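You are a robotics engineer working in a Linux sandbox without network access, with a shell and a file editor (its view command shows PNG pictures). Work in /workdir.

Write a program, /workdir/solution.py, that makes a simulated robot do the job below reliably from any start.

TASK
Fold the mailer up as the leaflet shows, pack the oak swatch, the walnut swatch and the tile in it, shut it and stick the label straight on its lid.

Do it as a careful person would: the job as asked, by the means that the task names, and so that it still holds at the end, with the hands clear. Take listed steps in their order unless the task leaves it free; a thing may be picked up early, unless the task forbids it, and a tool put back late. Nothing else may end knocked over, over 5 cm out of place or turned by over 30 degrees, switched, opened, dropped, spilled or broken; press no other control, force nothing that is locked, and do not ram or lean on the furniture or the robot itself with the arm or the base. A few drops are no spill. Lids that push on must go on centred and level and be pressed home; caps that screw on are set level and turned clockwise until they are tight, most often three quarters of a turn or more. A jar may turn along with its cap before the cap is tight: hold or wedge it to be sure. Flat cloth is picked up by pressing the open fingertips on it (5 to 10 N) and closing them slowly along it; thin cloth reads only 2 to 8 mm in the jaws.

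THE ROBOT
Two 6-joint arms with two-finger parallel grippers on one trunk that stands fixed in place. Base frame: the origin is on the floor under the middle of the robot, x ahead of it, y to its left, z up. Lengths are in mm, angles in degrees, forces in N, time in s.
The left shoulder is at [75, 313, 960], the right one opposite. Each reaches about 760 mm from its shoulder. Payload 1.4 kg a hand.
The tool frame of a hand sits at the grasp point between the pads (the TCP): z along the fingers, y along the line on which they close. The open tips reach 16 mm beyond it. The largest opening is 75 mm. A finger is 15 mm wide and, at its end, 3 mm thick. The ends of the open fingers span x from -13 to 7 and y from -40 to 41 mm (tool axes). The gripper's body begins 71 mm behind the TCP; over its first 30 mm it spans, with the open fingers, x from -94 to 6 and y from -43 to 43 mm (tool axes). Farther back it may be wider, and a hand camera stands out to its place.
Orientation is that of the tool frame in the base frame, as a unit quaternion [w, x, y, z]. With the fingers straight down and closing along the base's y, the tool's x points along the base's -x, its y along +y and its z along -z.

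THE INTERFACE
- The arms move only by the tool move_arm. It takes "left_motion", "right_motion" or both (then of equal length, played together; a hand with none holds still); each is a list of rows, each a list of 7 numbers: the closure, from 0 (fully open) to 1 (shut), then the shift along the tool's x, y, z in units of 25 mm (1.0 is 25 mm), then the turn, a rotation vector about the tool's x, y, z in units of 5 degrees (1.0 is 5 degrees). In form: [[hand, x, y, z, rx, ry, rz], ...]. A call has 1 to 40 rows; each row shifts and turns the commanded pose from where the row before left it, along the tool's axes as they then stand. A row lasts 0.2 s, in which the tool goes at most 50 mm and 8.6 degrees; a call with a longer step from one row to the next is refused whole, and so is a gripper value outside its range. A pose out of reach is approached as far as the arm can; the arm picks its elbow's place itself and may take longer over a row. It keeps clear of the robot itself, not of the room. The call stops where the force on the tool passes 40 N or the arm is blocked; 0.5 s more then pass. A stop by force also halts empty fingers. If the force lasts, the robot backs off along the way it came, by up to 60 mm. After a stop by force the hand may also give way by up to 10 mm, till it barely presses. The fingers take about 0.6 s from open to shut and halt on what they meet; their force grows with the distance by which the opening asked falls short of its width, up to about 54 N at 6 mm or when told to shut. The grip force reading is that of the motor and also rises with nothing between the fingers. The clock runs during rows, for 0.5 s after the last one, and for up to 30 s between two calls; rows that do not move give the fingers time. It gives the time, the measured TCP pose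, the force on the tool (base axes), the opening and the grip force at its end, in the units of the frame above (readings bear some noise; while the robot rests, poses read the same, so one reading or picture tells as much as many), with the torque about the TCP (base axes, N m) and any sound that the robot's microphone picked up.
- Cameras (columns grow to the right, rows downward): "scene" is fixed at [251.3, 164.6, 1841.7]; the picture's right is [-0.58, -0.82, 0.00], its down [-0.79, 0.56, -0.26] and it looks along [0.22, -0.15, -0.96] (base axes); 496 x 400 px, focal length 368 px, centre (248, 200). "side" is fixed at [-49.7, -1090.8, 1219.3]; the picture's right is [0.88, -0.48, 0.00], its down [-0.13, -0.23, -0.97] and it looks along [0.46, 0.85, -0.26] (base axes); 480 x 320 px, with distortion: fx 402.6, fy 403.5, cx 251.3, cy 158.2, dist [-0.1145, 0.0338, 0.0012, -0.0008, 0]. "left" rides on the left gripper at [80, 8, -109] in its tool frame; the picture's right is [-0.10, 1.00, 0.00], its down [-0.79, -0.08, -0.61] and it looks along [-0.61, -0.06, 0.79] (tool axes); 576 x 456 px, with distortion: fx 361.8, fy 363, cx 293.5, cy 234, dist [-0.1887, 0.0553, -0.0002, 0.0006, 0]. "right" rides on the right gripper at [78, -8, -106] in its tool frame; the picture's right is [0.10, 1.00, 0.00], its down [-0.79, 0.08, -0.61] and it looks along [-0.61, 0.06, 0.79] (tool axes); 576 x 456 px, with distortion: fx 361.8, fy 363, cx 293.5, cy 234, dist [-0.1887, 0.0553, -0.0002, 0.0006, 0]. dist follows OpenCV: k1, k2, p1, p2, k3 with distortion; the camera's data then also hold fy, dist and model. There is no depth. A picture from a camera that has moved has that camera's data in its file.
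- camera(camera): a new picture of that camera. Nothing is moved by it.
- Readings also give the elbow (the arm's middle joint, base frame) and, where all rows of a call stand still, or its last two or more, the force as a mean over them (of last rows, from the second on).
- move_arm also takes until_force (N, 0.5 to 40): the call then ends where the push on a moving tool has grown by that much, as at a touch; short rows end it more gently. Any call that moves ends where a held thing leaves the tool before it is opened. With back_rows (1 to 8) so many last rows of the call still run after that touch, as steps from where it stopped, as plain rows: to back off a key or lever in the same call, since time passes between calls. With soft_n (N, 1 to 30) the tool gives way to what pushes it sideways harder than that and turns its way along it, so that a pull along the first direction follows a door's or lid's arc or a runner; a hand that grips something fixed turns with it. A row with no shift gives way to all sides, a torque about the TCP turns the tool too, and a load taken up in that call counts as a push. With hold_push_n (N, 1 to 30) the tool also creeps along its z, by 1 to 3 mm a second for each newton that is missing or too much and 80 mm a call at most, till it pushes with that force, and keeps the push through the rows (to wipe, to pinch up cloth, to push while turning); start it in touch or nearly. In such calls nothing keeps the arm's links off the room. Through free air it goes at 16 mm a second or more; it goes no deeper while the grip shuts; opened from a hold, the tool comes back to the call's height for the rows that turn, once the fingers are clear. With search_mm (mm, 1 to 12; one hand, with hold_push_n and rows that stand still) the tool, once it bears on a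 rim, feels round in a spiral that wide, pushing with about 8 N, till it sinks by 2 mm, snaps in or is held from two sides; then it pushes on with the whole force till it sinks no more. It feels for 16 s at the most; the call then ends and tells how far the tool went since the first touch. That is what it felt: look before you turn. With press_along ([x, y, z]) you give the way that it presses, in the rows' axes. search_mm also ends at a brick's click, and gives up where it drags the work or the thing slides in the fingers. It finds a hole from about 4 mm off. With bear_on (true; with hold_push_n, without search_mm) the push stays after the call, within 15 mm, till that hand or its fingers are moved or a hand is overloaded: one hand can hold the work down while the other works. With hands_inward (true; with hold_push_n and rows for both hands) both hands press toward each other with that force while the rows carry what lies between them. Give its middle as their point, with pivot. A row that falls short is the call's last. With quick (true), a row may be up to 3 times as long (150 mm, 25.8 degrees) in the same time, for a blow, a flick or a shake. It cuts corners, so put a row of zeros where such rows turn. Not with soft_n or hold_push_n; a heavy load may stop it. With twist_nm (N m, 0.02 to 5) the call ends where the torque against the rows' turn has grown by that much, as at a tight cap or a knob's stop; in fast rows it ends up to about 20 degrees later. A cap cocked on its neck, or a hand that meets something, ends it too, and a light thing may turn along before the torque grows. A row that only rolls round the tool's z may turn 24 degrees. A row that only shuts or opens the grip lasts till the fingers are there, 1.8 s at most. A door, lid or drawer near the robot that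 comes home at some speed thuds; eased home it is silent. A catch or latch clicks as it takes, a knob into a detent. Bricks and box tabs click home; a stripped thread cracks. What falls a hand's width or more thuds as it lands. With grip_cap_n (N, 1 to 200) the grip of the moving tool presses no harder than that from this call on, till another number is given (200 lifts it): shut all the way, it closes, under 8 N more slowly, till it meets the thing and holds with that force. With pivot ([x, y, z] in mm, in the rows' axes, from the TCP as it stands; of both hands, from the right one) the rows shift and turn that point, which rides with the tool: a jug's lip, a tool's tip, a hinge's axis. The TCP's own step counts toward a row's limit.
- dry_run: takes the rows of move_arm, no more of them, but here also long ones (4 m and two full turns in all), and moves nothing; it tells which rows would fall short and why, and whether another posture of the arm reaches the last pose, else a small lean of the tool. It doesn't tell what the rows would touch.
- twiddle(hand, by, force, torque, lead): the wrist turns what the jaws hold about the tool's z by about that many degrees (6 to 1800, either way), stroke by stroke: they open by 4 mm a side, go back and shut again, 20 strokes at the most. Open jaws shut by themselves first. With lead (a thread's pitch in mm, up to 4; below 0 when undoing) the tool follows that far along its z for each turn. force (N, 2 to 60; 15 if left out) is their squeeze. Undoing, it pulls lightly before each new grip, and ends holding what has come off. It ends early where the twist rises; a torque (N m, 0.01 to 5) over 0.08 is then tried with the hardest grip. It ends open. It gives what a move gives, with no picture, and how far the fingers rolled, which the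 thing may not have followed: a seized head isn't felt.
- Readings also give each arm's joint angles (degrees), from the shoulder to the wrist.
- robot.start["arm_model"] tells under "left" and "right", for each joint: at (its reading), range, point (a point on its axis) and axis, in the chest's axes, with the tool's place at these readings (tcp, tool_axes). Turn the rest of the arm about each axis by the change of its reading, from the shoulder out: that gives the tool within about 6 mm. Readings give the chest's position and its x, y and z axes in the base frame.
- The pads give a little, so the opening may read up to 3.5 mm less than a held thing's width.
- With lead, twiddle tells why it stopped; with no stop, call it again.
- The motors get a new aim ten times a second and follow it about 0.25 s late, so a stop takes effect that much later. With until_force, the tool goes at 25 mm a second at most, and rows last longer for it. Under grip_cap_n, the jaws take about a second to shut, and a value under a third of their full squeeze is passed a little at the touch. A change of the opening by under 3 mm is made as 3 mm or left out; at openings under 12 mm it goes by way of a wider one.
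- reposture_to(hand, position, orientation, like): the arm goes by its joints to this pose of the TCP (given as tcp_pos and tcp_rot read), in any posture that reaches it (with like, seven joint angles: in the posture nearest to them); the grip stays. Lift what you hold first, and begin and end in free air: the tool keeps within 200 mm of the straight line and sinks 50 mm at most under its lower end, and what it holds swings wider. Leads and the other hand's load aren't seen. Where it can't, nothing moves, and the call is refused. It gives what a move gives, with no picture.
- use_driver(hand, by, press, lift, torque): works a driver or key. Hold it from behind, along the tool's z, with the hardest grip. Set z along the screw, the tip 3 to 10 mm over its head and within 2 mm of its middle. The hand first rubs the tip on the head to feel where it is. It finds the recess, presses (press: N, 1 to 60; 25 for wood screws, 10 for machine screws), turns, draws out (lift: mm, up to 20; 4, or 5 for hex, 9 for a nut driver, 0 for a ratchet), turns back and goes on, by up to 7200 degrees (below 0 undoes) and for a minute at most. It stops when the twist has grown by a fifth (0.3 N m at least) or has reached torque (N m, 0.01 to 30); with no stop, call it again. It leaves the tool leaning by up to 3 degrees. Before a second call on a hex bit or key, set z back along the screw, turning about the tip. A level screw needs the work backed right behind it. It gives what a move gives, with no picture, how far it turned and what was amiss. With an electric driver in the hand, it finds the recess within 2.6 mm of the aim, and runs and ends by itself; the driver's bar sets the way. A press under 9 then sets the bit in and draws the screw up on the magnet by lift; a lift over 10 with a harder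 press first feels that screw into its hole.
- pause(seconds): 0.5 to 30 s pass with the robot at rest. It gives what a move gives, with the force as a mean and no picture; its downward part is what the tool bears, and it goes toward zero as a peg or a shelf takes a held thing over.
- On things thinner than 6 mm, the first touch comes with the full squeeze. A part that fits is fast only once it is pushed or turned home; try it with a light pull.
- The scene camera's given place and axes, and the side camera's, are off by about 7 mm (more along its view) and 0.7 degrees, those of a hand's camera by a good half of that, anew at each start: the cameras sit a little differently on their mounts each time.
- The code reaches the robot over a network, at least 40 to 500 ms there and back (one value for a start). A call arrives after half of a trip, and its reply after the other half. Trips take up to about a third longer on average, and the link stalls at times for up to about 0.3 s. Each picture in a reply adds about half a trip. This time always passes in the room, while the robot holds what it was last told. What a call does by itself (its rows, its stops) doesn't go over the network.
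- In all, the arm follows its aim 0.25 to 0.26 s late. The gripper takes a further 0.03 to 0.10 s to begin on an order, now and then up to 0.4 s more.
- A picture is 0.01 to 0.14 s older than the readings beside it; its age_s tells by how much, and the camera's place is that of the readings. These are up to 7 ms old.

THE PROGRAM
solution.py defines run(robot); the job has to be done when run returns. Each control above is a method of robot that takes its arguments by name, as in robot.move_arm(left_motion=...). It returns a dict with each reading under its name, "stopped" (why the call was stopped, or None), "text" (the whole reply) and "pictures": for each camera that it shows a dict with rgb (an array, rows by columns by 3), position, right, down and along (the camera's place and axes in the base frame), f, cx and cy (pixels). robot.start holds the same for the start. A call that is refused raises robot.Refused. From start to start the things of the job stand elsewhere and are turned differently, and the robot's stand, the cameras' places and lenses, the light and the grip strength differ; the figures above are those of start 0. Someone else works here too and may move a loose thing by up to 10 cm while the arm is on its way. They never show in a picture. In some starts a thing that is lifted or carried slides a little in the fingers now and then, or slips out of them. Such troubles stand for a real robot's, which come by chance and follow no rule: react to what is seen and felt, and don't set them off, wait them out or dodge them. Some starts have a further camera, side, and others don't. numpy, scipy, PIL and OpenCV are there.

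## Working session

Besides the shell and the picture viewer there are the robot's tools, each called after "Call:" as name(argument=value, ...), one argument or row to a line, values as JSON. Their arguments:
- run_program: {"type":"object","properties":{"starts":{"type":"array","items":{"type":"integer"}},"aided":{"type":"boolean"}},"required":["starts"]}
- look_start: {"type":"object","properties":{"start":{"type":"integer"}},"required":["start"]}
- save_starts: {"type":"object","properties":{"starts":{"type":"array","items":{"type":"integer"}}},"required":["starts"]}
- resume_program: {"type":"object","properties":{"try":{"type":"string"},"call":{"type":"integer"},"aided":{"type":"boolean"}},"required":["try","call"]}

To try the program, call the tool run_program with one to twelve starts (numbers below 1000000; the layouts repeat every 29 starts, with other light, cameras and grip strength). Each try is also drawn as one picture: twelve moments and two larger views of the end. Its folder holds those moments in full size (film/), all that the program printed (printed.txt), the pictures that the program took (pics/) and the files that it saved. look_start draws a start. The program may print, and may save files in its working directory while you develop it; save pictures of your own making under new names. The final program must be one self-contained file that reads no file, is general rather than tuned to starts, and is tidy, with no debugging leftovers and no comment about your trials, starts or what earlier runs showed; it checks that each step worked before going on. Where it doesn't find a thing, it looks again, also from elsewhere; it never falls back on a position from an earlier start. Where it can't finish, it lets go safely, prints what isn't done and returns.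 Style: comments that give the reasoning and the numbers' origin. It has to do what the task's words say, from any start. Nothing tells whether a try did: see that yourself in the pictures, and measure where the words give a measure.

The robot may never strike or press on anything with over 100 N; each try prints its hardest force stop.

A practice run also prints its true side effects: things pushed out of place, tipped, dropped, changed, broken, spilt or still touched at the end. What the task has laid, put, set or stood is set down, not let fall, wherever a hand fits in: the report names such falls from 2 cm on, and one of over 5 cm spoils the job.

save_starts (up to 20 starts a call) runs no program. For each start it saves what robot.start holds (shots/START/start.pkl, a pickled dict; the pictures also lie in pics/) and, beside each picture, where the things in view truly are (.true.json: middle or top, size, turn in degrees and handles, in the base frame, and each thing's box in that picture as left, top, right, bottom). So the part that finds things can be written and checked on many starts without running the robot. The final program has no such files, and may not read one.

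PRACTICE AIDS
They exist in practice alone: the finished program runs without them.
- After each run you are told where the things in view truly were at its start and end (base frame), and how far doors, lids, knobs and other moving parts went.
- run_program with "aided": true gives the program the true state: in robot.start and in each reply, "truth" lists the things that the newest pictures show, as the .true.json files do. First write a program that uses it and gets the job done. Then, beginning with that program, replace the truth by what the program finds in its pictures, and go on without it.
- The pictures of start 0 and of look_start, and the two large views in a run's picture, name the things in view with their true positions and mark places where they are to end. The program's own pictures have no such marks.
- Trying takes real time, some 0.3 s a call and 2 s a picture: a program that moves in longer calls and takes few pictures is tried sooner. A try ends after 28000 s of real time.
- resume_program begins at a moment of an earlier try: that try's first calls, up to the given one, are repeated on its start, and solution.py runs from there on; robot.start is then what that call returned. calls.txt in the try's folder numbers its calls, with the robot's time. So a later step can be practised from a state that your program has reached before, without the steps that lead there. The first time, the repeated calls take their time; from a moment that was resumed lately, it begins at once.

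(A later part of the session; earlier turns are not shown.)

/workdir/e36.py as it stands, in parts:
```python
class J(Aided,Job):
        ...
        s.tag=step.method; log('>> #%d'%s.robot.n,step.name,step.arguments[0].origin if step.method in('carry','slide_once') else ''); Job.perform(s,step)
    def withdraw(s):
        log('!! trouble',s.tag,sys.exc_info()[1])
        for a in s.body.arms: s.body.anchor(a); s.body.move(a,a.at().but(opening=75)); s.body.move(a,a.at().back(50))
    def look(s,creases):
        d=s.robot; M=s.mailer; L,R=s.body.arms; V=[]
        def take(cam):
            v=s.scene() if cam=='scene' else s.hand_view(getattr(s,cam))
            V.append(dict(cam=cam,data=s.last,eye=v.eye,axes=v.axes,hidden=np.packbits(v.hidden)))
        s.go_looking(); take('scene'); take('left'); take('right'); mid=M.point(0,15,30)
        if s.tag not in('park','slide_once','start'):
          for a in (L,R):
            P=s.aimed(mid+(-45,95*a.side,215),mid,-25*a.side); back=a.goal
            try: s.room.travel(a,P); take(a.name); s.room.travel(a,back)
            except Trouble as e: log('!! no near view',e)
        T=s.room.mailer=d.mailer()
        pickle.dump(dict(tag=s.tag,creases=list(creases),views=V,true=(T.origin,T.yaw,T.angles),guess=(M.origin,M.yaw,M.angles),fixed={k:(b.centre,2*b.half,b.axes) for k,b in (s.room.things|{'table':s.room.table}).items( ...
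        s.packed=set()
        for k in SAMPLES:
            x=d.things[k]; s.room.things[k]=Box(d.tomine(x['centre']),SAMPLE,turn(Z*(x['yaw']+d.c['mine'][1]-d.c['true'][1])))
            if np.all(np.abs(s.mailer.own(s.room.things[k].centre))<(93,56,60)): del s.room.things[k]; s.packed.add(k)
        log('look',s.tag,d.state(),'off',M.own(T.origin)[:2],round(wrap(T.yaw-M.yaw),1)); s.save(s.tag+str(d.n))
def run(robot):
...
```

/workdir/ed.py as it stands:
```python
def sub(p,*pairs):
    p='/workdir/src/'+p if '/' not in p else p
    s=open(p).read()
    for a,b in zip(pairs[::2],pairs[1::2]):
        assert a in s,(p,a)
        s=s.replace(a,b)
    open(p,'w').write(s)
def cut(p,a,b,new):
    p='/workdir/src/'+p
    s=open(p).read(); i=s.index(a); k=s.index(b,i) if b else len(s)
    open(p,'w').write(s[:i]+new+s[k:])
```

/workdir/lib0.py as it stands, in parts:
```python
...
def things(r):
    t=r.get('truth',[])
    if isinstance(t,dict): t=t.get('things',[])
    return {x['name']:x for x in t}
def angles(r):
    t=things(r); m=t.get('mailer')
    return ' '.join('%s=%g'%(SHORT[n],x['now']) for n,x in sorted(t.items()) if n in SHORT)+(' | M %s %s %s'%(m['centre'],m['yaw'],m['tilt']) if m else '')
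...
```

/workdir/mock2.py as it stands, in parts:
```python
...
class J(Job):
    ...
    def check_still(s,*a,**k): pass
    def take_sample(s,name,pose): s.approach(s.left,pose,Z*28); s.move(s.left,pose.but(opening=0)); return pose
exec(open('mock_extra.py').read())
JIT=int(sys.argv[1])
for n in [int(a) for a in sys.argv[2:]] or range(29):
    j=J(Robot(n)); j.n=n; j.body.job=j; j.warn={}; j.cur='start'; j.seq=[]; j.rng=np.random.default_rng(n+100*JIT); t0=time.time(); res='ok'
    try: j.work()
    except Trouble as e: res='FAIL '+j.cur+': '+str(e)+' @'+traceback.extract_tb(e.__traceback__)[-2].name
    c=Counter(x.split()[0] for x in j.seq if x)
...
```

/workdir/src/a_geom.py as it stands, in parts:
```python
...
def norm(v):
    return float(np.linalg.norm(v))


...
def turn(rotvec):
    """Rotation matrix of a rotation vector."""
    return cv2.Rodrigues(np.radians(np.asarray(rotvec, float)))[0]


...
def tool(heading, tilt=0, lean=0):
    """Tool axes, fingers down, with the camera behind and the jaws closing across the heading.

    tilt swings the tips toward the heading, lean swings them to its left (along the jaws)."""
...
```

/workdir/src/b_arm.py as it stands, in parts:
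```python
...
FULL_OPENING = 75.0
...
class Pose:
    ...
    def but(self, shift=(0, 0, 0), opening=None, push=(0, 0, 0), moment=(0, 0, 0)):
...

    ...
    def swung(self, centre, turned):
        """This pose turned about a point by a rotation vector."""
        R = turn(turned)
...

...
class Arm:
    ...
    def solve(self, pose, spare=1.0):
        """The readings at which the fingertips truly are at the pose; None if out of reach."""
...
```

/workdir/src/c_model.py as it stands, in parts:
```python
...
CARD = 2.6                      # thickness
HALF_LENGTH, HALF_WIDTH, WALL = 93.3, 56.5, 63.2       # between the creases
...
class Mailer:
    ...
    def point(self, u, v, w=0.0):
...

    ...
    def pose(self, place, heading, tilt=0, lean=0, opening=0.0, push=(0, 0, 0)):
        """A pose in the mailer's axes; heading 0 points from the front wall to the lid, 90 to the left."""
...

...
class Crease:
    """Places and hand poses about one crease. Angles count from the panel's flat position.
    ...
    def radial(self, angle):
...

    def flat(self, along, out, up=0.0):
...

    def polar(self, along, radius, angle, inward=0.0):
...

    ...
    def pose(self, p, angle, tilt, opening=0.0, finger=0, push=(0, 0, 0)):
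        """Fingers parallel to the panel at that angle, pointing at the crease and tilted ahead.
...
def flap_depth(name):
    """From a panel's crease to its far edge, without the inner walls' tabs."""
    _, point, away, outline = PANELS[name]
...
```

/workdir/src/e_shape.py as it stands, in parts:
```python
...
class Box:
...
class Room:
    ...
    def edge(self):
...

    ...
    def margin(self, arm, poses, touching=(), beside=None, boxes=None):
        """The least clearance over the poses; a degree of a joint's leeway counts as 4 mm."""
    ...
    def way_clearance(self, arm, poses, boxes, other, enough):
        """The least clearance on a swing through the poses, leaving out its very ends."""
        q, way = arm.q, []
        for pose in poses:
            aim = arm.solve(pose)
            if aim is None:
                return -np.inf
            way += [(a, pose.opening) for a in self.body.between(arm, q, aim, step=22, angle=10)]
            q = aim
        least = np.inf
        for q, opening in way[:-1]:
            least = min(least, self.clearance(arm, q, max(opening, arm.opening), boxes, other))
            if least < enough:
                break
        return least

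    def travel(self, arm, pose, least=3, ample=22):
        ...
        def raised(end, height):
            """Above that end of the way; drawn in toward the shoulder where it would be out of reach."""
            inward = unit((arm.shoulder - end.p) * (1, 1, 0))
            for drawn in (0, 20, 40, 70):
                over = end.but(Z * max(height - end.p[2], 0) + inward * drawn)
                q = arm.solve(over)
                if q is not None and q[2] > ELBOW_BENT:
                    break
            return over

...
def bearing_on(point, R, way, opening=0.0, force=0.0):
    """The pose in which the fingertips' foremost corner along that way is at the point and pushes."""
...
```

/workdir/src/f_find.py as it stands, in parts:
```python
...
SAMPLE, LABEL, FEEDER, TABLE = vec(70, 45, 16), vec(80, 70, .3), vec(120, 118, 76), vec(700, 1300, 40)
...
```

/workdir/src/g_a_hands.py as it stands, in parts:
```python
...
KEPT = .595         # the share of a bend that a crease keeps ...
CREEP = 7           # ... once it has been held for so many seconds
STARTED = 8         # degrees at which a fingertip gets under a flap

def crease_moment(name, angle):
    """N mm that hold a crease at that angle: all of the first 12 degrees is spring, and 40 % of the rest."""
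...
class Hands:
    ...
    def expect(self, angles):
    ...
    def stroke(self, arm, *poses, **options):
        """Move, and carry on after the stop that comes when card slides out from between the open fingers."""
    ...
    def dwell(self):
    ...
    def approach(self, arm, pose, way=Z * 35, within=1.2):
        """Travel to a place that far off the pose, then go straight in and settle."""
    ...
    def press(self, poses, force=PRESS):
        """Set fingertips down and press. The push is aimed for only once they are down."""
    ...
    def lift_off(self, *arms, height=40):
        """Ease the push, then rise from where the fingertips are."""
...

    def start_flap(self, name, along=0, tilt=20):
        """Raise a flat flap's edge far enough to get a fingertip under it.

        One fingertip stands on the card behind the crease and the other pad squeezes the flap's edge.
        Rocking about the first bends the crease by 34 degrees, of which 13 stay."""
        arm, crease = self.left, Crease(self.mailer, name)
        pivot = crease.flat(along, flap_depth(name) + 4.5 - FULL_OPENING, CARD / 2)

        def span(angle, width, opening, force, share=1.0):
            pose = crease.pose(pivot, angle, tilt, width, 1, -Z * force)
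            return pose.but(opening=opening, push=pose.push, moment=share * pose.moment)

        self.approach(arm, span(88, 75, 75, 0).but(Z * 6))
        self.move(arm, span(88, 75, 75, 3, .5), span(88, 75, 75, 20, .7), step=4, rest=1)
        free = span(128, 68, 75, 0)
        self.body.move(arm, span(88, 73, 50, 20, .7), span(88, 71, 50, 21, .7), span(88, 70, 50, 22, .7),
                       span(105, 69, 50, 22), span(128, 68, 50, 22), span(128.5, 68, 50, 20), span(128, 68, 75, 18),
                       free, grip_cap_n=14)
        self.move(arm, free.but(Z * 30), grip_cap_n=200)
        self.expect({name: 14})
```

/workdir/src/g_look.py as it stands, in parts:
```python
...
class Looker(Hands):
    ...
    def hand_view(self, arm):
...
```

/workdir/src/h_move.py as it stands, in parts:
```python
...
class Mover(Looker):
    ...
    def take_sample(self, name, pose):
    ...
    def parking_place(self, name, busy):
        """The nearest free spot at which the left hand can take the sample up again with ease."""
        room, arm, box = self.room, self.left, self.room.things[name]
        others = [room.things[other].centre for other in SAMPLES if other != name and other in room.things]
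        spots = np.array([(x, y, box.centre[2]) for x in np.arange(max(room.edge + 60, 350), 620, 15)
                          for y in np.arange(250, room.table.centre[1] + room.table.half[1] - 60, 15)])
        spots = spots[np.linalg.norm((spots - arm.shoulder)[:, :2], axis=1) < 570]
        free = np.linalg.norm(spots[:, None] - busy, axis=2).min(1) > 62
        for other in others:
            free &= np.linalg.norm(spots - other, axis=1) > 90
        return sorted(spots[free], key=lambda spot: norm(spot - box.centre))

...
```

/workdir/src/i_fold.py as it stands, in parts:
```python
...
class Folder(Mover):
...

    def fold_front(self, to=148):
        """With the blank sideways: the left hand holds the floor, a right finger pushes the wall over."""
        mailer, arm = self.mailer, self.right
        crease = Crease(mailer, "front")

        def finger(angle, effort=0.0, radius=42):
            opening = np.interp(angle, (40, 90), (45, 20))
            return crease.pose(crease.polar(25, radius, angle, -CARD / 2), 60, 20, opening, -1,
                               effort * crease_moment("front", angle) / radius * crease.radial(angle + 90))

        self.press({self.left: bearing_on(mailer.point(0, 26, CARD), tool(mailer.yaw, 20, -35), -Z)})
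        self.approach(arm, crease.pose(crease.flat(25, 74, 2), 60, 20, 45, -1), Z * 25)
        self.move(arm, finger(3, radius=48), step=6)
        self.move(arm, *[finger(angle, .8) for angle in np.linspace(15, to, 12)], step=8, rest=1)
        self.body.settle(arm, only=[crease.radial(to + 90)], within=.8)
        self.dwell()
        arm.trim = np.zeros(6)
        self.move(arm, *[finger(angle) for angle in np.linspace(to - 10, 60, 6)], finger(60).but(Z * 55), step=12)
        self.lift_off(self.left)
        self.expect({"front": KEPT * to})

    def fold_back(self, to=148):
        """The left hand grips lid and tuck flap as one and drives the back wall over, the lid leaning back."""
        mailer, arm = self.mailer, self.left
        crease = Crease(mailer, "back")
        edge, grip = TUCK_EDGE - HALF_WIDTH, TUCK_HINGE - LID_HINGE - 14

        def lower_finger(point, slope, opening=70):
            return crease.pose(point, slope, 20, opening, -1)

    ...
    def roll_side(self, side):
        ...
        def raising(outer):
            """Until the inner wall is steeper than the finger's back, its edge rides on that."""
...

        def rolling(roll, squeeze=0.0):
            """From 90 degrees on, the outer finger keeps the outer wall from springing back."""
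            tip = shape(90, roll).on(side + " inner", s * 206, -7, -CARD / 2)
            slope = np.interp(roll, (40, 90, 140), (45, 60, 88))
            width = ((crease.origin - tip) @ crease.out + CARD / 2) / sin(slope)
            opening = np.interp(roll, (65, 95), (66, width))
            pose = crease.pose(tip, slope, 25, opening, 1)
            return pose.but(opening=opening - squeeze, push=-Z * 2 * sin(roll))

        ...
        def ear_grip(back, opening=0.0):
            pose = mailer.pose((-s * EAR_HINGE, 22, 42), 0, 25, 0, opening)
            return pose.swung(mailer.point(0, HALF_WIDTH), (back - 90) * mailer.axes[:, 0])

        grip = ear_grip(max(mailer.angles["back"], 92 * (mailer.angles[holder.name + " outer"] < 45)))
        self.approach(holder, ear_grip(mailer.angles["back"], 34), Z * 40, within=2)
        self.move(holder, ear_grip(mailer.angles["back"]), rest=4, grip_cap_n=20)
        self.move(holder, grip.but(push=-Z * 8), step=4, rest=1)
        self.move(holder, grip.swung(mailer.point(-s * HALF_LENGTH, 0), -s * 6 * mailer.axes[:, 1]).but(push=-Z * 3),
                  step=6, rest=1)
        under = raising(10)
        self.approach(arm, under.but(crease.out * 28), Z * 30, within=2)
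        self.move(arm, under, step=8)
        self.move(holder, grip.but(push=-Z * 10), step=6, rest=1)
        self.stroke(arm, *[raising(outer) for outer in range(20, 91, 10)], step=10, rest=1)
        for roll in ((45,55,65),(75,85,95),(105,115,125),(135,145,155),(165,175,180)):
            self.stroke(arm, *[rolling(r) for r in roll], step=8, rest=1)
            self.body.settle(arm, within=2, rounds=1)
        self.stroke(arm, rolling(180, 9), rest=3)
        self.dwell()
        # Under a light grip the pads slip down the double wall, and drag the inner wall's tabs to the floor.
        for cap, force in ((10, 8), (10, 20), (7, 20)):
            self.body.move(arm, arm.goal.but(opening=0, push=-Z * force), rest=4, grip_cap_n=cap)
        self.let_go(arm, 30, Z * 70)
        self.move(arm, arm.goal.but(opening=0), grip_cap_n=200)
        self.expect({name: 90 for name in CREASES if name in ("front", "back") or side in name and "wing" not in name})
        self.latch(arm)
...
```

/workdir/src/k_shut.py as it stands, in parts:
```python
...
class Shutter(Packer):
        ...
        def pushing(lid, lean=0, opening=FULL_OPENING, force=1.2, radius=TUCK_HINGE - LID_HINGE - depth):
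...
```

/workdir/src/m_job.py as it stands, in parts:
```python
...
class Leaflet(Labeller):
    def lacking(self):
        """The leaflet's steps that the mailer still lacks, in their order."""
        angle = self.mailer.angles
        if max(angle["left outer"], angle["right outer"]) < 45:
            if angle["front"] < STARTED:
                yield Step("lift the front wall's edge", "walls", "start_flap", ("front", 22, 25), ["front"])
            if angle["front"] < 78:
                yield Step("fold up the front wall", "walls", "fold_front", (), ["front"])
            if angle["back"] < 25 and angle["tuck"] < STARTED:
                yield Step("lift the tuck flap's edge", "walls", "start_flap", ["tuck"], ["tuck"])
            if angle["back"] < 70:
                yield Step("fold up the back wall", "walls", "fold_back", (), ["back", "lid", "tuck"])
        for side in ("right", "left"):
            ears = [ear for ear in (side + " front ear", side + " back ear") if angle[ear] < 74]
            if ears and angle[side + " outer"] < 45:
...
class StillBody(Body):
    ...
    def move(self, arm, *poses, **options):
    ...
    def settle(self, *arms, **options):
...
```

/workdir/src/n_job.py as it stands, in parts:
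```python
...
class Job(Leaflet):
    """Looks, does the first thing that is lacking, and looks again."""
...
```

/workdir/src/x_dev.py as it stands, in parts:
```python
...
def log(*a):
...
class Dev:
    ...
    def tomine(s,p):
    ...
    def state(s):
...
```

```bash
cd /workdir && python3 - <<'E'
from ed import *
cut('i_fold.py','    def fold_front','    def fold_back','''    def fold_front(self, to=154):
        """With the blank sideways: the left hand holds the floor, and the right one pushes the wall over."""
        mailer, arm = self.mailer, self.right
        crease, R = Crease(mailer, "front"), tool(mailer.yaw, 8, 40)

        def finger(angle, effort=0.0, radius=46):
            return bearing_on(crease.polar(20, radius, angle, -CARD / 2), R, crease.radial(angle + 90), 0,
                              effort * crease_moment("front", angle) / radius)

        self.press({self.left: bearing_on(mailer.point(0, 28, CARD), tool(mailer.yaw, 20, -35), -Z)})
        before, under = (bearing_on(crease.flat(20, out, -CARD / 2), R, -Z) for out in (76, 52))
        self.approach(arm, before.but(Z), Z * 25, within=1.5)
        self.move(arm, under.but(Z), step=6, rest=1)
        # The soft arm lags by centimetres. Let it catch up in stages, or its fingertips slide down the wall.
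        for first, last in ((20, 55), (65, 95), (105, 125), (133, to - 6)):
            self.move(arm, *[finger(angle, 1) for angle in np.linspace(first, last, 4)], step=8, rest=1)
            self.body.settle(arm, within=4, rounds=2)
        self.move(arm, finger(to, 1), rest=1)
        self.body.settle(arm, only=[crease.radial(to + 90)], within=.8)
        self.dwell()
        arm.trim = np.zeros(6)
        self.move(arm, *[finger(angle) for angle in np.linspace(to - 10, 60, 6)], finger(60).but(Z * 55), step=12)
        self.lift_off(self.left)
        self.expect({"front": KEPT * to})

''')
sub('g_a_hands.py','def start_flap(self, name, along=0, tilt=20):','def start_flap(self, name):',
'''        pivot = crease.flat(along, flap_depth(name) + 4.5 - FULL_OPENING, CARD / 2)
''','''        pivot = crease.flat(-22, flap_depth(name) + 4.5 - FULL_OPENING, CARD / 2)
        # The less the hand tilts, the more of the pad's end is down beside the card's edge.
        tilt = next((tilt for tilt in (2, 6, 10, 15)
                     if self.room.margin(arm, [crease.pose(pivot + Z * 40, 88, tilt, 75, 1)]) > 12), 20)
''','STARTED = 8 ','STARTED = 11')
sub('m_job.py','("front", 22, 25)','["front"]','angle["front"] < 78','angle["front"] < 86')
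sub('e_shape.py','''            aim = arm.solve(pose)
            if aim is None:
                return -np.inf
            way +=''','''            aim = arm.solve(pose, spare=1 if pose is poses[-1] else 5)
            if aim is None:
                return -np.inf
            way +=''','''                q = arm.solve(over)
''','''                q = arm.solve(over, spare=5)
''')
sub('h_move.py','''        free = np.linalg.norm(spots[:, None] - busy, axis=2).min(1) > 62
        for other in others:
            free &= np.linalg.norm(spots - other, axis=1) > 90
        return sorted(spots[free], key=lambda spot: norm(spot - box.centre))''','''        clear = np.linalg.norm(spots[:, None] - busy, axis=2).min(1)
        free = clear > 62
        for other in others:
            free &= np.linalg.norm(spots - other, axis=1) > 90
        cost = np.linalg.norm(spots - box.centre, axis=1) + 4 * np.maximum(100 - clear, 0)
        return spots[free][np.argsort(cost[free])]''')
cut('i_fold.py','''        self.move(holder, grip.swung(mailer.point(-s''','''        self.stroke(arm, rolling(180, 9)''','''        begun = mailer.angles[side + " top"] + mailer.angles[side + " inner"]
        if begun < 45:
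            # Tipping the box by 6 degrees lifts the inner wall's edge for the fingers to get under it.
            self.move(holder, grip.swung(mailer.point(-s * HALF_LENGTH, 0), -s * 6 * mailer.axes[:, 1]).but(push=-Z * 3),
                      step=6, rest=1)
            self.approach(arm, raising(10).but(crease.out * 28), Z * 30, within=2)
            self.move(arm, raising(10), step=8)
            self.move(holder, grip.but(push=-Z * 10), step=6, rest=1)
            self.stroke(arm, *[raising(outer) for outer in range(20, 91, 10)], step=10, rest=1)
        else:
            first = min(mailer.angles[side + " outer"], 80) - 15
            self.approach(arm, pushing(first).but(crease.out * 10), crease.radial(50) * 45, within=2)
            self.stroke(arm, *[pushing(outer) for outer in np.linspace(first, 88, 5)], step=8, rest=1)
        for last in (65, 95, 125, 155, 180):
            if last > begun:
                self.stroke(arm, *[rolling(max(last - short, begun - 10)) for short in (20, 10, 0)], step=8, rest=1)
                self.body.settle(arm, within=2, rounds=1)
''')
sub('i_fold.py','''        def rolling(roll, squeeze''','''        def pushing(outer):
            """A wall that has been rolled and has sprung back is raised by the outer finger."""
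            return crease.pose(crease.polar(-7, 44, outer, -CARD / 2), 45, 25, FULL_OPENING, -1)

        def rolling(roll, squeeze''')
sub('./e36.py','''    def withdraw(s):''','''    def take_sample(s,name,pose):
        d=s.robot; s.approach(s.left,pose.but(Z*28),Z*2,within=3); v=s.hand_view(s.left); x=d.things[name]; b=s.room.things[name]
        true=Box(d.tomine(x['centre']),SAMPLE,turn(Z*(x['yaw']+d.c['mine'][1]-d.c['true'][1])))
        pickle.dump(dict(name=name,data=s.last,eye=v.eye,axes=v.axes,hidden=np.packbits(v.hidden),true=(true.centre,true.yaw),guess=(b.centre,b.yaw)),open('pre_%03d.pkl'%d.n,'wb'))
        if norm(true.centre-b.centre)>10: log('!! moved',name,true.centre-b.centre)
        Job.take_sample(s,name,pose)
    def withdraw(s):''',"            if np.all(np.abs(s.mailer.own","            if np.all(np.abs(s.mailer.own",
"        log('look',s.tag,d.state(),","        if s.tag!='park': log('look',s.tag,d.state(),")
E
cat > lg4.sh <<'E'
#!/bin/bash
# compact step log of the last run (or of run $1)
n=${1:-$(ls /workdir/runs | tail -1 | cut -c1-3)}
for d in /workdir/runs/${n}_*; do echo "== $(basename $d)"; python3 - "$d" <<'PY'
import re,sys
last={};out=[]
for l in open(sys.argv[1]+'/log.txt'):
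    l=re.sub(r'-0([] ])',r'0\1',re.sub(r'\.( |\])',r'\1',re.sub(r' +',' ',re.sub(r'\[ +','[',l.rstrip()))))
    if l.startswith('>>'):
        t=re.sub(r'\b(the|fold|in|up|into place|swatch|aside) ?','',l[3:]); out.append(re.sub(r'\[.*','',t).strip())
    elif l.startswith('look') and out:
        h,m=l.rsplit('|',1); A=dict(re.findall(r' (\w+)[=~](-?\d+)',h))
        ch=['%s=%s'%(k,A.get(k,'0')) for k in dict.fromkeys(list(A)+list(last)) if abs(int(A.get(k,0))-int(last.get(k,0)))>=3]
        for c in ch: k,v=c.split('='); last[k]=v
        o=[round(float(x)) for x in re.findall(r'-?[\d.]+',m.split('off')[1])]
        out[-1]+=' '+' '.join(ch)+(' off%s'%o if max(map(abs,o))>3 else '')+(' @'+' '.join(m.split()[:2]+m.split()[3:4]) if 'carry' in out[-1] or 'slide' in out[-1] else '')
    elif l.startswith('!!') and out:
        if 'heard:' in l or 'trouble' in l and 'stopped in' in l: continue
        l=re.sub(r'stopped stopped in row \d+ |\(the readings.*|; the commanded.*|the force on the tool passed its limit at|the ','',l[3:]); out[-1]+=' <'+l[:70]+'>'
    elif l.startswith('=='): out.append(l[:120])
print('; '.join(out))
PY
grep -A60 Traceback $d/printed.txt | tail -3; done; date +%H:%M
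E
chmod +x lg4.sh; ./mk.sh e36.py; python3 t2.py 0 walls "(-10,0,10)" "(390,410)" "(30,)"; python3 t2.py 2 walls "(0,)" "(390,)" "(30,50)"
```

```text
-10 390  30   10 | t_flap 26 l:26/3 travel | _front 36 r:41/4 move | d_back 10 l:20/2 move
-10 410  30   10 | t_flap 16 l:16/3 travel | _front 36 r:41/4 move | d_back 10 l:22/4 move
0 390  30   19 | t_flap 19 l:19/3 travel | _front 35 r:41/4 move | d_back 21 l:30/2 move
0 410  30   18 | t_flap 18 l:18/3 travel | _front 35 r:41/4 move | d_back 22 l:31/2 move
10 390  30   12 | t_flap 12 l:12/3 travel | _front 26 l:79/2 move_b | d_back 32 l:39/2 move
10 410  30   17 | t_flap 17 l:17/3 travel | _front 32 r:41/4 move | d_back 33 l:41/2 move
0 390  30   19 | t_flap 19 l:19/3 travel | _front 27 r:27/4 move | d_back 21 l:30/2 move
0 390  50   19 | t_flap 28 l:28/3 travel | _front 36 r:41/4 move | d_back 19 l:28/2 move
```

Call:
run_program(
  starts=[0,1,4,19],
  aided=true,
)

```text
start 0: the program ran to its end; ended at 1070 s after 596 calls; force stops 1, the hardest at 40 N; side effects: none; picture: runs/065_start0/film.png
truly, at the start (base frame, mm): mailer middle [438.0, -3.0, 741.0], turned -88.0 degrees; oak swatch middle [640.0, 194.0, 748.0], turned 129.0 degrees; mailer inside top [442.0, -2.0, 743.0], turned -88.0 degrees; walnut swatch middle [683.0, 360.0, 748.0], turned 10.0 degrees; tile middle [446.0, 298.0, 748.0], turned 61.0 degrees; label middle [642.0, -330.0, 815.0], turned -105.0 degrees; mailer front wall middle [350.0, -5.0, 741.0], turned to -0.0 degrees (shut 90.0, open 0.0); mailer right front ear middle [355.0, -120.0, 741.0], turned to -0.0 degrees (shut 90.0, open 0.0); mailer left front ear middle [348.0, 110.0, 741.0], turned to -0.0 degrees (shut 90.0, open 0.0); mailer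 right outer wall middle [442.0, -127.0, 741.0], turned to -0.0 degrees (shut 90.0, open 0.0); mailer right wall top middle [443.0, -162.0, 741.0], turned to 0.0 degrees (shut 90.0, open 0.0); mailer right inner wall middle [444.0, -197.0, 741.0], turned to 0.0 degrees (shut 90.0, open 0.0); mailer left outer wall middle [434.0, 122.0, 741.0], turned to -0.0 degrees (shut 90.0, open 0.0); mailer back wall middle [526.0, 0.0, 741.0], turned to -0.0 degrees (shut 90.0, open 0.0); mailer right back ear middle [528.0, -115.0, 741.0], turned to 0.0 degrees (shut 90.0, open 0.0); mailer left wall top middle [433.0, 157.0, 741.0], turned to 0.0 degrees (shut 90.0, open 0.0)
truly, at the end (base frame, mm): mailer middle [405.0, 20.0, 741.0], turned -93.0 degrees; oak swatch middle [579.0, 377.0, 748.0], turned -172.0 degrees; mailer inside top [409.0, 20.0, 743.0], turned -93.0 degrees; walnut swatch middle [683.0, 360.0, 748.0], turned 10.0 degrees; tile middle [486.0, 449.0, 748.0], turned 18.0 degrees; label middle [642.0, -330.0, 815.0], turned -105.0 degrees; mailer left wall top middle [412.0, 155.0, 793.0], turned to 28.4 degrees (shut 90.0, open 0.0); mailer left inner wall middle [411.0, 128.0, 809.0], turned to 77.8 degrees (shut 90.0, open 0.0); mailer right inner wall middle [395.0, -174.0, 743.0], turned to 0.2 degrees (shut 90.0, open 0.0); mailer left front ear middle [379.0, 112.0, 771.0], turned to 88.5 degrees (shut 90.0, open 0.0); mailer left outer wall middle [411.0, 134.0, 765.0], turned to 49.0 degrees (shut 90.0, open 0.0); mailer right wall top middle [397.0, -139.0, 742.0], turned to 0.2 degrees (shut 90.0, open 0.0); mailer right front ear middle [370.0, -69.0, 771.0], turned to 88.4 degrees (shut 90.0, open 0.0); mailer left back ear middle [448.0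, 109.0, 776.0], turned to 87.9 degrees (shut 90.0, open 0.0); mailer left lid wing middle [527.0, 119.0, 831.0], turned to -1.1 degrees (shut 90.0, open 0.0); mailer right outer wall middle [399.0, -105.0, 742.0], turned to 0.8 degrees (shut 90.0, open 0.0)
truly, parts that move: mailer front wall turns from 90 (shut) to 0 (open) degrees: -0 at the start, -0 to 158.8 on the way, 91.4 at the end; mailer right front ear turns from 90 (shut) to 0 (open) degrees: -0 at the start, -71.1 to 149.9 on the way, 88.4 at the end; mailer left front ear turns from 90 (shut) to 0 (open) degrees: -0 at the start, -71.1 to 149.1 on the way, 88.5 at the end; mailer right outer wall turns from 90 (shut) to 0 (open) degrees: -0 at the start, -8.1 to 4.7 on the way, 0.8 at the end; mailer right wall top turns from 90 (shut) to 0 (open) degrees: 0 at the start, -0.4 to 2.2 on the way, 0.2 at the end; mailer right inner wall turns from 90 (shut) to 0 (open) degrees: 0 at the start, -0.1 to 3.7 on the way, 0.2 at the end; mailer left outer wall turns from 90 (shut) to 0 (open) degrees: -0 at the start, -5.8 to 90.5 on the way, 49 at the end; mailer back wall turns from 90 (shut) to 0 (open) degrees: -0 at the start, -0.1 to 144.6 on the way, 78.3 at the end
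Trying to set the tile aside: the left hand was stopped: stopped in row 1 (left hand): the force on the tool passed its limit at 40 N (the readings are from after the stop); the commanded pose is now the measured one.

start 1: the program ran to its end; ended at 1584 s after 811 calls; force stops 0; side effects: none; picture: runs/065_start1/film.png
truly, at the start (base frame, mm): mailer middle [424.0, -99.0, 741.0], turned -68.0 degrees; oak swatch middle [461.0, 358.0, 748.0], turned -6.0 degrees; mailer inside top [427.0, -98.0, 743.0], turned -68.0 degrees; walnut swatch middle [573.0, 182.0, 748.0], turned -166.0 degrees; tile middle [471.0, 241.0, 748.0], turned 11.0 degrees; label middle [449.0, -402.0, 815.0], turned -83.0 degrees; mailer left inner wall middle [350.0, 80.0, 741.0], turned to 0.0 degrees (shut 90.0, open 0.0); mailer left wall top middle [363.0, 49.0, 741.0], turned to 0.0 degrees (shut 90.0, open 0.0); mailer front wall middle [343.0, -133.0, 741.0], turned to 0.0 degrees (shut 90.0, open 0.0); mailer left outer wall middle [376.0, 16.0, 741.0], turned to -0.0 degrees (shut 90.0, open 0.0); mailer left back ear middle [460.0, 40.0, 741.0], turned to 0.0 degrees (shut 90.0, open 0.0); mailer left front ear middle [300.0, -26.0, 741.0], turned to -0.0 degrees (shut 90.0, open 0.0); mailer right front ear middle [387.0, -238.0, 741.0], turned to -0.0 degrees (shut 90.0, open 0.0); mailer left lid wing middle [545.0, 65.0, 741.0], turned to 0.0 degrees (shut 90.0, open 0.0); mailer right outer wall middle [471.0, -215.0, 741.0], turned to -0.0 degrees (shut 90.0, open 0.0); mailer right wall top middle [485.0, -247.0, 741.0], turned to 0.0 degrees (shut 90.0, open 0.0)
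truly, at the end (base frame, mm): mailer middle [506.0, -34.0, 775.0], turned -137.0 degrees; oak swatch middle [503.0, 441.0, 748.0], turned 18.0 degrees; mailer inside top [508.0, -37.0, 774.0], turned -137.0 degrees; walnut swatch middle [617.0, 319.0, 748.0], turned -179.0 degrees; tile middle [588.0, 411.0, 748.0], turned 12.0 degrees; label middle [449.0, -402.0, 815.0], turned -83.0 degrees; mailer right inner wall middle [369.0, -171.0, 785.0], turned to 0.9 degrees (shut 90.0, open 0.0); mailer right wall top middle [392.0, -146.0, 781.0], turned to 0.8 degrees (shut 90.0, open 0.0); mailer right front ear middle [434.0, -90.0, 823.0], turned to 88.6 degrees (shut 90.0, open 0.0); mailer right outer wall middle [416.0, -121.0, 778.0], turned to 5.9 degrees (shut 90.0, open 0.0); mailer right back ear middle [479.0, -139.0, 778.0], turned to 87.1 degrees (shut 90.0, open 0.0); label feeder middle [496.0, -396.0, 777.0], turned -83.0 degrees; mailer right lid wing middle [533.0, -217.0, 759.0], turned to -1.0 degrees (shut 90.0, open 0.0); mailer front wall middle [486.0, -13.0, 836.0], turned to 83.4 degrees (shut 90.0, open 0.0); mailer back wall middle [555.0, -87.0, 758.0], turned to 67.9 degrees (shut 90.0, open 0.0); mailer lid middle [609.0, -145.0, 760.0], turned to -45.7 degrees (shut 90.0, open 0.0)
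truly, parts that move: mailer left inner wall turns from 90 (shut) to 0 (open) degrees: 0 at the start, -0.1 to 124.6 on the way, 72 at the end; mailer left wall top turns from 90 (shut) to 0 (open) degrees: 0 at the start, -7.4 to 70.7 on the way, 7.2 at the end; mailer front wall turns from 90 (shut) to 0 (open) degrees: 0 at the start, 0 to 147.6 on the way, 83.4 at the end; mailer left outer wall turns from 90 (shut) to 0 (open) degrees: -0 at the start, -5.8 to 90.5 on the way, 35.1 at the end; mailer left back ear turns from 90 (shut) to 0 (open) degrees: 0 at the start, -20 to 148.4 on the way, 88.1 at the end; mailer left front ear turns from 90 (shut) to 0 (open) degrees: -0 at the start, -30.5 to 153.5 on the way, 90.1 at the end; mailer right front ear turns from 90 (shut) to 0 (open) degrees: -0 at the start, -30.5 to 149.8 on the way, 88.6 at the end; mailer left lid wing turns from 90 (shut) to 0 (open) degrees: 0 at the start, -2.4 to 0.8 on the way, -0.9 at the end
Trying to carry the mailer into place: no free way for the left hand.

start 4: the program ran to its end; ended at 1222 s after 639 calls; force stops 2, the hardest at 40 N; side effects: none; picture: runs/065_start4/film.png
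truly, at the start (base frame, mm): mailer middle [488.0, -71.0, 741.0], turned 48.0 degrees; oak swatch middle [540.0, 180.0, 748.0], turned -146.0 degrees; mailer inside top [485.0, -68.0, 743.0], turned 48.0 degrees; walnut swatch middle [460.0, 264.0, 748.0], turned 175.0 degrees; tile middle [311.0, 367.0, 748.0], turned 3.0 degrees; label middle [301.0, -338.0, 815.0], turned -86.0 degrees; label feeder middle [349.0, -335.0, 777.0], turned -86.0 degrees; mailer left inner wall middle [359.0, -216.0, 741.0], turned to 0.0 degrees (shut 90.0, open 0.0); mailer left wall top middle [382.0, -190.0, 741.0], turned to 0.0 degrees (shut 90.0, open 0.0); mailer left front ear middle [476.0, -214.0, 741.0], turned to -0.0 degrees (shut 90.0, open 0.0); mailer left outer wall middle [405.0, -164.0, 741.0], turned to -0.0 degrees (shut 90.0, open 0.0); mailer left back ear middle [347.0, -99.0, 741.0], turned to 0.0 degrees (shut 90.0, open 0.0)
truly, at the end (base frame, mm): mailer middle [399.0, 18.0, 741.0], turned -90.0 degrees; oak swatch middle [609.0, 303.0, 748.0], turned 179.0 degrees; mailer inside top [403.0, 18.0, 743.0], turned -90.0 degrees; walnut swatch middle [547.0, 378.0, 748.0], turned -171.0 degrees; tile middle [352.0, 464.0, 748.0], turned 29.0 degrees; label middle [301.0, -338.0, 815.0], turned -86.0 degrees; label feeder middle [349.0, -335.0, 777.0], turned -86.0 degrees; mailer left wall top middle [400.0, 154.0, 792.0], turned to 29.6 degrees (shut 90.0, open 0.0); mailer left inner wall middle [399.0, 127.0, 810.0], turned to 73.9 degrees (shut 90.0, open 0.0); mailer right inner wall middle [398.0, -176.0, 743.0], turned to 0.3 degrees (shut 90.0, open 0.0); mailer left outer wall middle [399.0, 133.0, 765.0], turned to 48.6 degrees (shut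 90.0, open 0.0); mailer left front ear middle [367.0, 109.0, 772.0], turned to 88.7 degrees (shut 90.0, open 0.0); mailer right wall top middle [399.0, -142.0, 742.0], turned to 0.2 degrees (shut 90.0, open 0.0); mailer left lid wing middle [518.0, 123.0, 831.0], turned to -1.1 degrees (shut 90.0, open 0.0); mailer left back ear middle [438.0, 109.0, 777.0], turned to 88.0 degrees (shut 90.0, open 0.0); mailer right front ear middle [367.0, -72.0, 772.0], turned to 88.0 degrees (shut 90.0, open 0.0)
truly, parts that move: mailer left inner wall turns from 90 (shut) to 0 (open) degrees: 0 at the start, 0 to 126.2 on the way, 73.9 at the end; mailer left wall top turns from 90 (shut) to 0 (open) degrees: 0 at the start, -3.4 to 72.1 on the way, 29.6 at the end; mailer left front ear turns from 90 (shut) to 0 (open) degrees: -0 at the start, -34 to 149.1 on the way, 88.7 at the end; mailer left outer wall turns from 90 (shut) to 0 (open) degrees: -0 at the start, -2.9 to 90.5 on the way, 48.6 at the end; mailer left back ear turns from 90 (shut) to 0 (open) degrees: 0 at the start, -14.7 to 148.2 on the way, 88 at the end; mailer tuck flap turns from 90 (shut) to 0 (open) degrees: -0 at the start, -0 to 44.5 on the way, 10.3 at the end; mailer right lid wing turns from 90 (shut) to 0 (open) degrees: 0 at the start, -0.5 to 0.6 on the way, -0.4 at the end; mailer lid turns from 90 (shut) to 0 (open) degrees: -0 at the start, -81.6 to 11.5 on the way, -45.4 at the end
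Trying to fold up the back wall: the left hand was stopped: stopped in row 12 (left hand): the force on the tool passed its limit at 40 N (the readings are from after the stop); the commanded pose is now the measured one.

start 19: the program ran to its end; ended at 783 s after 409 calls; force stops 3, the hardest at 40 N; side effects: none; picture: runs/065_start19/film.png
truly, at the start (base frame, mm): mailer middle [522.0, -180.0, 741.0], turned 116.0 degrees; oak swatch middle [438.0, 378.0, 748.0], turned 52.0 degrees; mailer inside top [518.0, -182.0, 743.0], turned 116.0 degrees; walnut swatch middle [510.0, 253.0, 748.0], turned 30.0 degrees; tile middle [693.0, 138.0, 748.0], turned 113.0 degrees; label middle [461.0, -503.0, 815.0], turned -106.0 degrees; mailer right lid wing middle [318.0, -163.0, 741.0], turned to 0.0 degrees (shut 90.0, open 0.0); mailer lid middle [365.0, -257.0, 741.0], turned to -0.0 degrees (shut 90.0, open 0.0); mailer tuck flap middle [291.0, -294.0, 741.0], turned to -0.0 degrees (shut 90.0, open 0.0); mailer right back ear middle [393.0, -115.0, 741.0], turned to 0.0 degrees (shut 90.0, open 0.0); mailer back wall middle [442.0, -219.0, 741.0], turned to -0.0 degrees (shut 90.0, open 0.0); mailer right outer wall middle [466.0, -68.0, 741.0], turned to -0.0 degrees (shut 90.0, open 0.0); mailer left lid wing middle [412.0, -352.0, 741.0], turned to 0.0 degrees (shut 90.0, open 0.0); mailer right wall top middle [451.0, -37.0, 741.0], turned to 0.0 degrees (shut 90.0, open 0.0); mailer right inner wall middle [435.0, -6.0, 741.0], turned to 0.0 degrees (shut 90.0, open 0.0); mailer left back ear middle [495.0, -321.0, 741.0], turned to 0.0 degrees (shut 90.0, open 0.0)
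truly, at the end (base frame, mm): mailer middle [399.0, 23.0, 741.0], turned 3.0 degrees; oak swatch middle [431.0, 463.0, 748.0], turned 24.0 degrees; mailer inside top [399.0, 27.0, 743.0], turned 3.0 degrees; walnut swatch middle [580.0, 328.0, 748.0], turned 3.0 degrees; tile middle [629.0, 253.0, 748.0], turned 174.0 degrees; label middle [461.0, -503.0, 815.0], turned -106.0 degrees; mailer tuck flap middle [389.0, 217.0, 880.0], turned to 13.8 degrees (shut 90.0, open 0.0); mailer lid middle [392.0, 153.0, 829.0], turned to -29.4 degrees (shut 90.0, open 0.0); mailer left lid wing middle [287.0, 148.0, 829.0], turned to 0.1 degrees (shut 90.0, open 0.0); mailer right lid wing middle [497.0, 159.0, 829.0], turned to 0.0 degrees (shut 90.0, open 0.0); mailer back wall middle [395.0, 94.0, 770.0], turned to 63.6 degrees (shut 90.0, open 0.0); mailer left back ear middle [280.0, 87.0, 769.0], turned to 0.1 degrees (shut 90.0, open 0.0); mailer left front ear middle [289.0, -48.0, 772.0], turned to -20.8 degrees (shut 90.0, open 0.0); mailer front wall middle [402.0, -34.0, 773.0], turned to 89.2 degrees (shut 90.0, open 0.0); mailer right back ear middle [510.0, 99.0, 769.0], turned to 0.2 degrees (shut 90.0, open 0.0); mailer left outer wall middle [274.0, 17.0, 741.0], turned to -0.8 degrees (shut 90.0, open 0.0)
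truly, parts that move: mailer right lid wing turns from 90 (shut) to 0 (open) degrees: 0 at the start, 0 to 0.2 on the way, 0 at the end; mailer lid turns from 90 (shut) to 0 (open) degrees: -0 at the start, -71.4 to 16.6 on the way, -29.4 at the end; mailer tuck flap turns from 90 (shut) to 0 (open) degrees: -0 at the start, -0 to 31.9 on the way, 13.8 at the end; mailer right back ear turns from 90 (shut) to 0 (open) degrees: 0 at the start, -0.2 to 0.4 on the way, 0.2 at the end; mailer back wall turns from 90 (shut) to 0 (open) degrees: -0 at the start, -0.1 to 128.1 on the way, 63.6 at the end; mailer right outer wall turns from 90 (shut) to 0 (open) degrees: -0 at the start, -0 to 0.7 on the way, 0.1 at the end; mailer left lid wing turns from 90 (shut) to 0 (open) degrees: 0 at the start, 0 to 0.2 on the way, 0.1 at the end; mailer right wall top turns from 90 (shut) to 0 (open) degrees: 0 at the start, -0.1 to 0.1 on the way, -0 at the end
Trying to fold up the back wall: the left hand was stopped: stopped in row 8 (left hand): the force on the tool passed its limit at 40 N (the readings are from after the stop); the commanded pose is now the measured one.
```

```bash
cd /workdir && ./lg4.sh
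```

```text
== 065_start0
== frame [6.5 -5.3 0.5] -0.4 edge 350 ; #60 set oak; #83 set tile <moved tile [46.8 -22.3 0 ]> <#94 (left hand):  40 N >; #103 set tile; #121 slide blank to place  off[0, 16, 2] @437 20 y-54; #135 slide blank to place  off[12, 7, 2] @428 31 y-20; #150 slide blank to place  off[9, 1, -8] @407 36 y-8; #164 lift front wall's edge F=16; #184 front wall F=94 RFe=-39 LFe=-39; #220 lift tuck flap's edge tuck=18; #237 back wall B=78 RBe=-10 LBe=-10 lid=-47 tuck=10; #265 carry mailer to place F=90 B=72 @390 18 y-89; #287 right ears B=78 RFe=89 RBe=87 off[-1, 5, 1]; #326 left ears LFe=88 LBe=88; #365 roll left side wall Lo=48 Lt=40 Li=66; #415 roll left side wall <#427 (left hand): held thing left tool> <#431 (left hand): held thing left tool> Lt=31 Li=70; #462 roll left side wall <#473 (left hand): held thing left tool> ; #506 roll left side wall <#521 (left hand): held thing left tool> Li=78; #550 roll left side wall <#563 (left hand): held thing left tool> <#568 (left hand): held thing left tool> Lt=28 <FAILED several tries to roll up left side wall came to nothing>; == oak swatch [-365.6 155.1 8 ] -79.0 0; == walnut swatch [-354.1 259.8 8 ] 103.0 0; == tile [-432.7 58.4 8 ] 111.0 0; == label [337.1 255 75 ] -12.0 0
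== 065_start1
== frame [-9.4 5.6 3.2] 1.1 edge 234 ; #60 set oak; #83 set walnut; #106 set tile; #128 slide blank to place  off[5, 6, -2] @421 -38 y-38; #143 slide blank to place  off[3, 4, -3] @408 20 y-9; #158 lift front wall's edge F=15; #177 front wall F=88 RFe=-15 LFe=-15 off[2, 7, 2]; #215 lift tuck flap's edge tuck=17; #235 back wall B=78 RBe=-8 LBe=-8 lid=-45 tuck=9; #265 carry mailer to place B=72 off[1, -6, 0] @394 9 y-90; #288 right ears B=78 RFe=89 RBe=88 off[0, 8, 3]; #330 left ears LFe=87 LBe=88; #369 roll left side wall LFe=84 Lo=37 Lt=35 Li=61; #418 roll left side wall LFe=87 Lo=25 Lt=20 Li=57 off[-10, -2, -2]; #462 roll left side wall Ro=6 Lo=37 Lt=14 Li=73 off[17, 6, 0]; #511 roll left side wall <#533 (left hand): arm was blocked> F=83 B=72 LFe=90 Lt=7 off[-2, -13, -4]; #558 carry mailer to place  off[9, -21, -96] @410 4 y-97; #582 carry mailer to place  off[23, -22, -101] @424 2 y-102; #605 carry mailer to place  off[34, -24, -105] @435 0 y-106; #629 carry mailer to place  off[46, -27, -110] @447 -3 y-111; #657 carry mailer to place  off[56, -30, -114] @457 -6 y-115; #682 carry mailer to place  off[65, -33, -118] @466 -9 y-119; #706 carry mailer to place  off[77, -38, -123] @478 -15 y-124; #732 carry mailer to place B=69 off[85, -43, -127] @486 -20 y-128; #756 carry mailer to place  off[95, -48, -133] @496 -25 y-134; #782 carry mailer to place  off[105, -57, -136] @506 -34 y-137; #808 carry mailer to place <trouble carry no free way for left hand> <FAILED right hand can't reach [328 -295 1014]>; == oak swatch [-321.8 -349.4 8 ] 155.0 0; == walnut swatch [-321.9 -182.5 8 ] -42.0 0; == tile [-363.5 -269.5 8 ] 149.0 0; == label [292.7 230.3 75 ] 54.0 0
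== 065_start19
== frame [-12.1 -2.6 2.7] 0.0 edge 334 ; #60 set oak; #82 set walnut; #104 set tile; #124 slide blank to place <#130 (right hand):  40 N >  off[-49, -37, 30] @521 -174 y114; #136 slide blank to place  off[-18, 3, 12] @482 -133 y94; #151 slide blank to place  off[-11, 12, -1] @439 -81 y61; #166 slide blank to place  off[-4, -2, 1] @417 -25 y30; #181 slide blank to place  off[-2, -4, 1] @400 29 y1; #195 lift front wall's edge F=16; #213 front wall F=90 RFe=-21 LFe=-21; #251 lift tuck flap's edge tuck=19; #270 back wall <#279 (left hand):  40 N > B=64 lid=-30 tuck=11 off[-4, -18, 2]; #299 back wall tuck=14; #329 back wall ; #357 back wall <#366 (left hand):  40 N >  off[1, 8, 0]; #381 back wall  <FAILED several tries to fold up back wall came to nothing>; == oak swatch [55 437.7 8 ] 21.0 0; == walnut swatch [196.7 295.1 8 ] 0.0 0; == tile [241.7 217.6 8 ] 171.0 0; == label [34.4 -528.5 75 ] -109.0 0
== 065_start4
== frame [-10.1 -6.6 2.4] -0.4 edge 186 ; #60 set oak; #84 set walnut; #109 set tile; #131 slide blank to place  off[12, -18, 10] @445 -13 y26; #145 slide blank to place <#152 (right hand):  40 N >  off[36, -38, 20] @436 -2 y20; #158 slide blank to place  off[9, -5, 6] @408 31 y6; #173 lift front wall's edge F=13; #193 front wall F=88 RFe=-17 LFe=-17; #236 lift tuck flap's edge tuck=18; #256 back wall <#268 (left hand):  40 N > ; #283 back wall B=76 lid=-45 tuck=10; #312 carry mailer to place B=71 @395 22 y-89; #334 right ears B=77 RFe=89 RBe=88; #374 left ears LFe=89 LBe=88; #412 roll left side wall Lo=48 Lt=40 Li=66; #464 roll left side wall <#478 (left hand): held thing left tool> Lt=31 Li=72; #511 roll left side wall <#525 (left hand): held thing left tool> ; #553 roll left side wall Lo=42; #595 roll left side wall Lo=49 <FAILED several tries to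 roll up left side wall came to nothing>; == oak swatch [-285 210 8] -91.0 0; == walnut swatch [-360 148 8] -81.0 0; == tile [-446 -47 8] 119.0 0; == label [356 -98 75] 4.0 0
05:35
```

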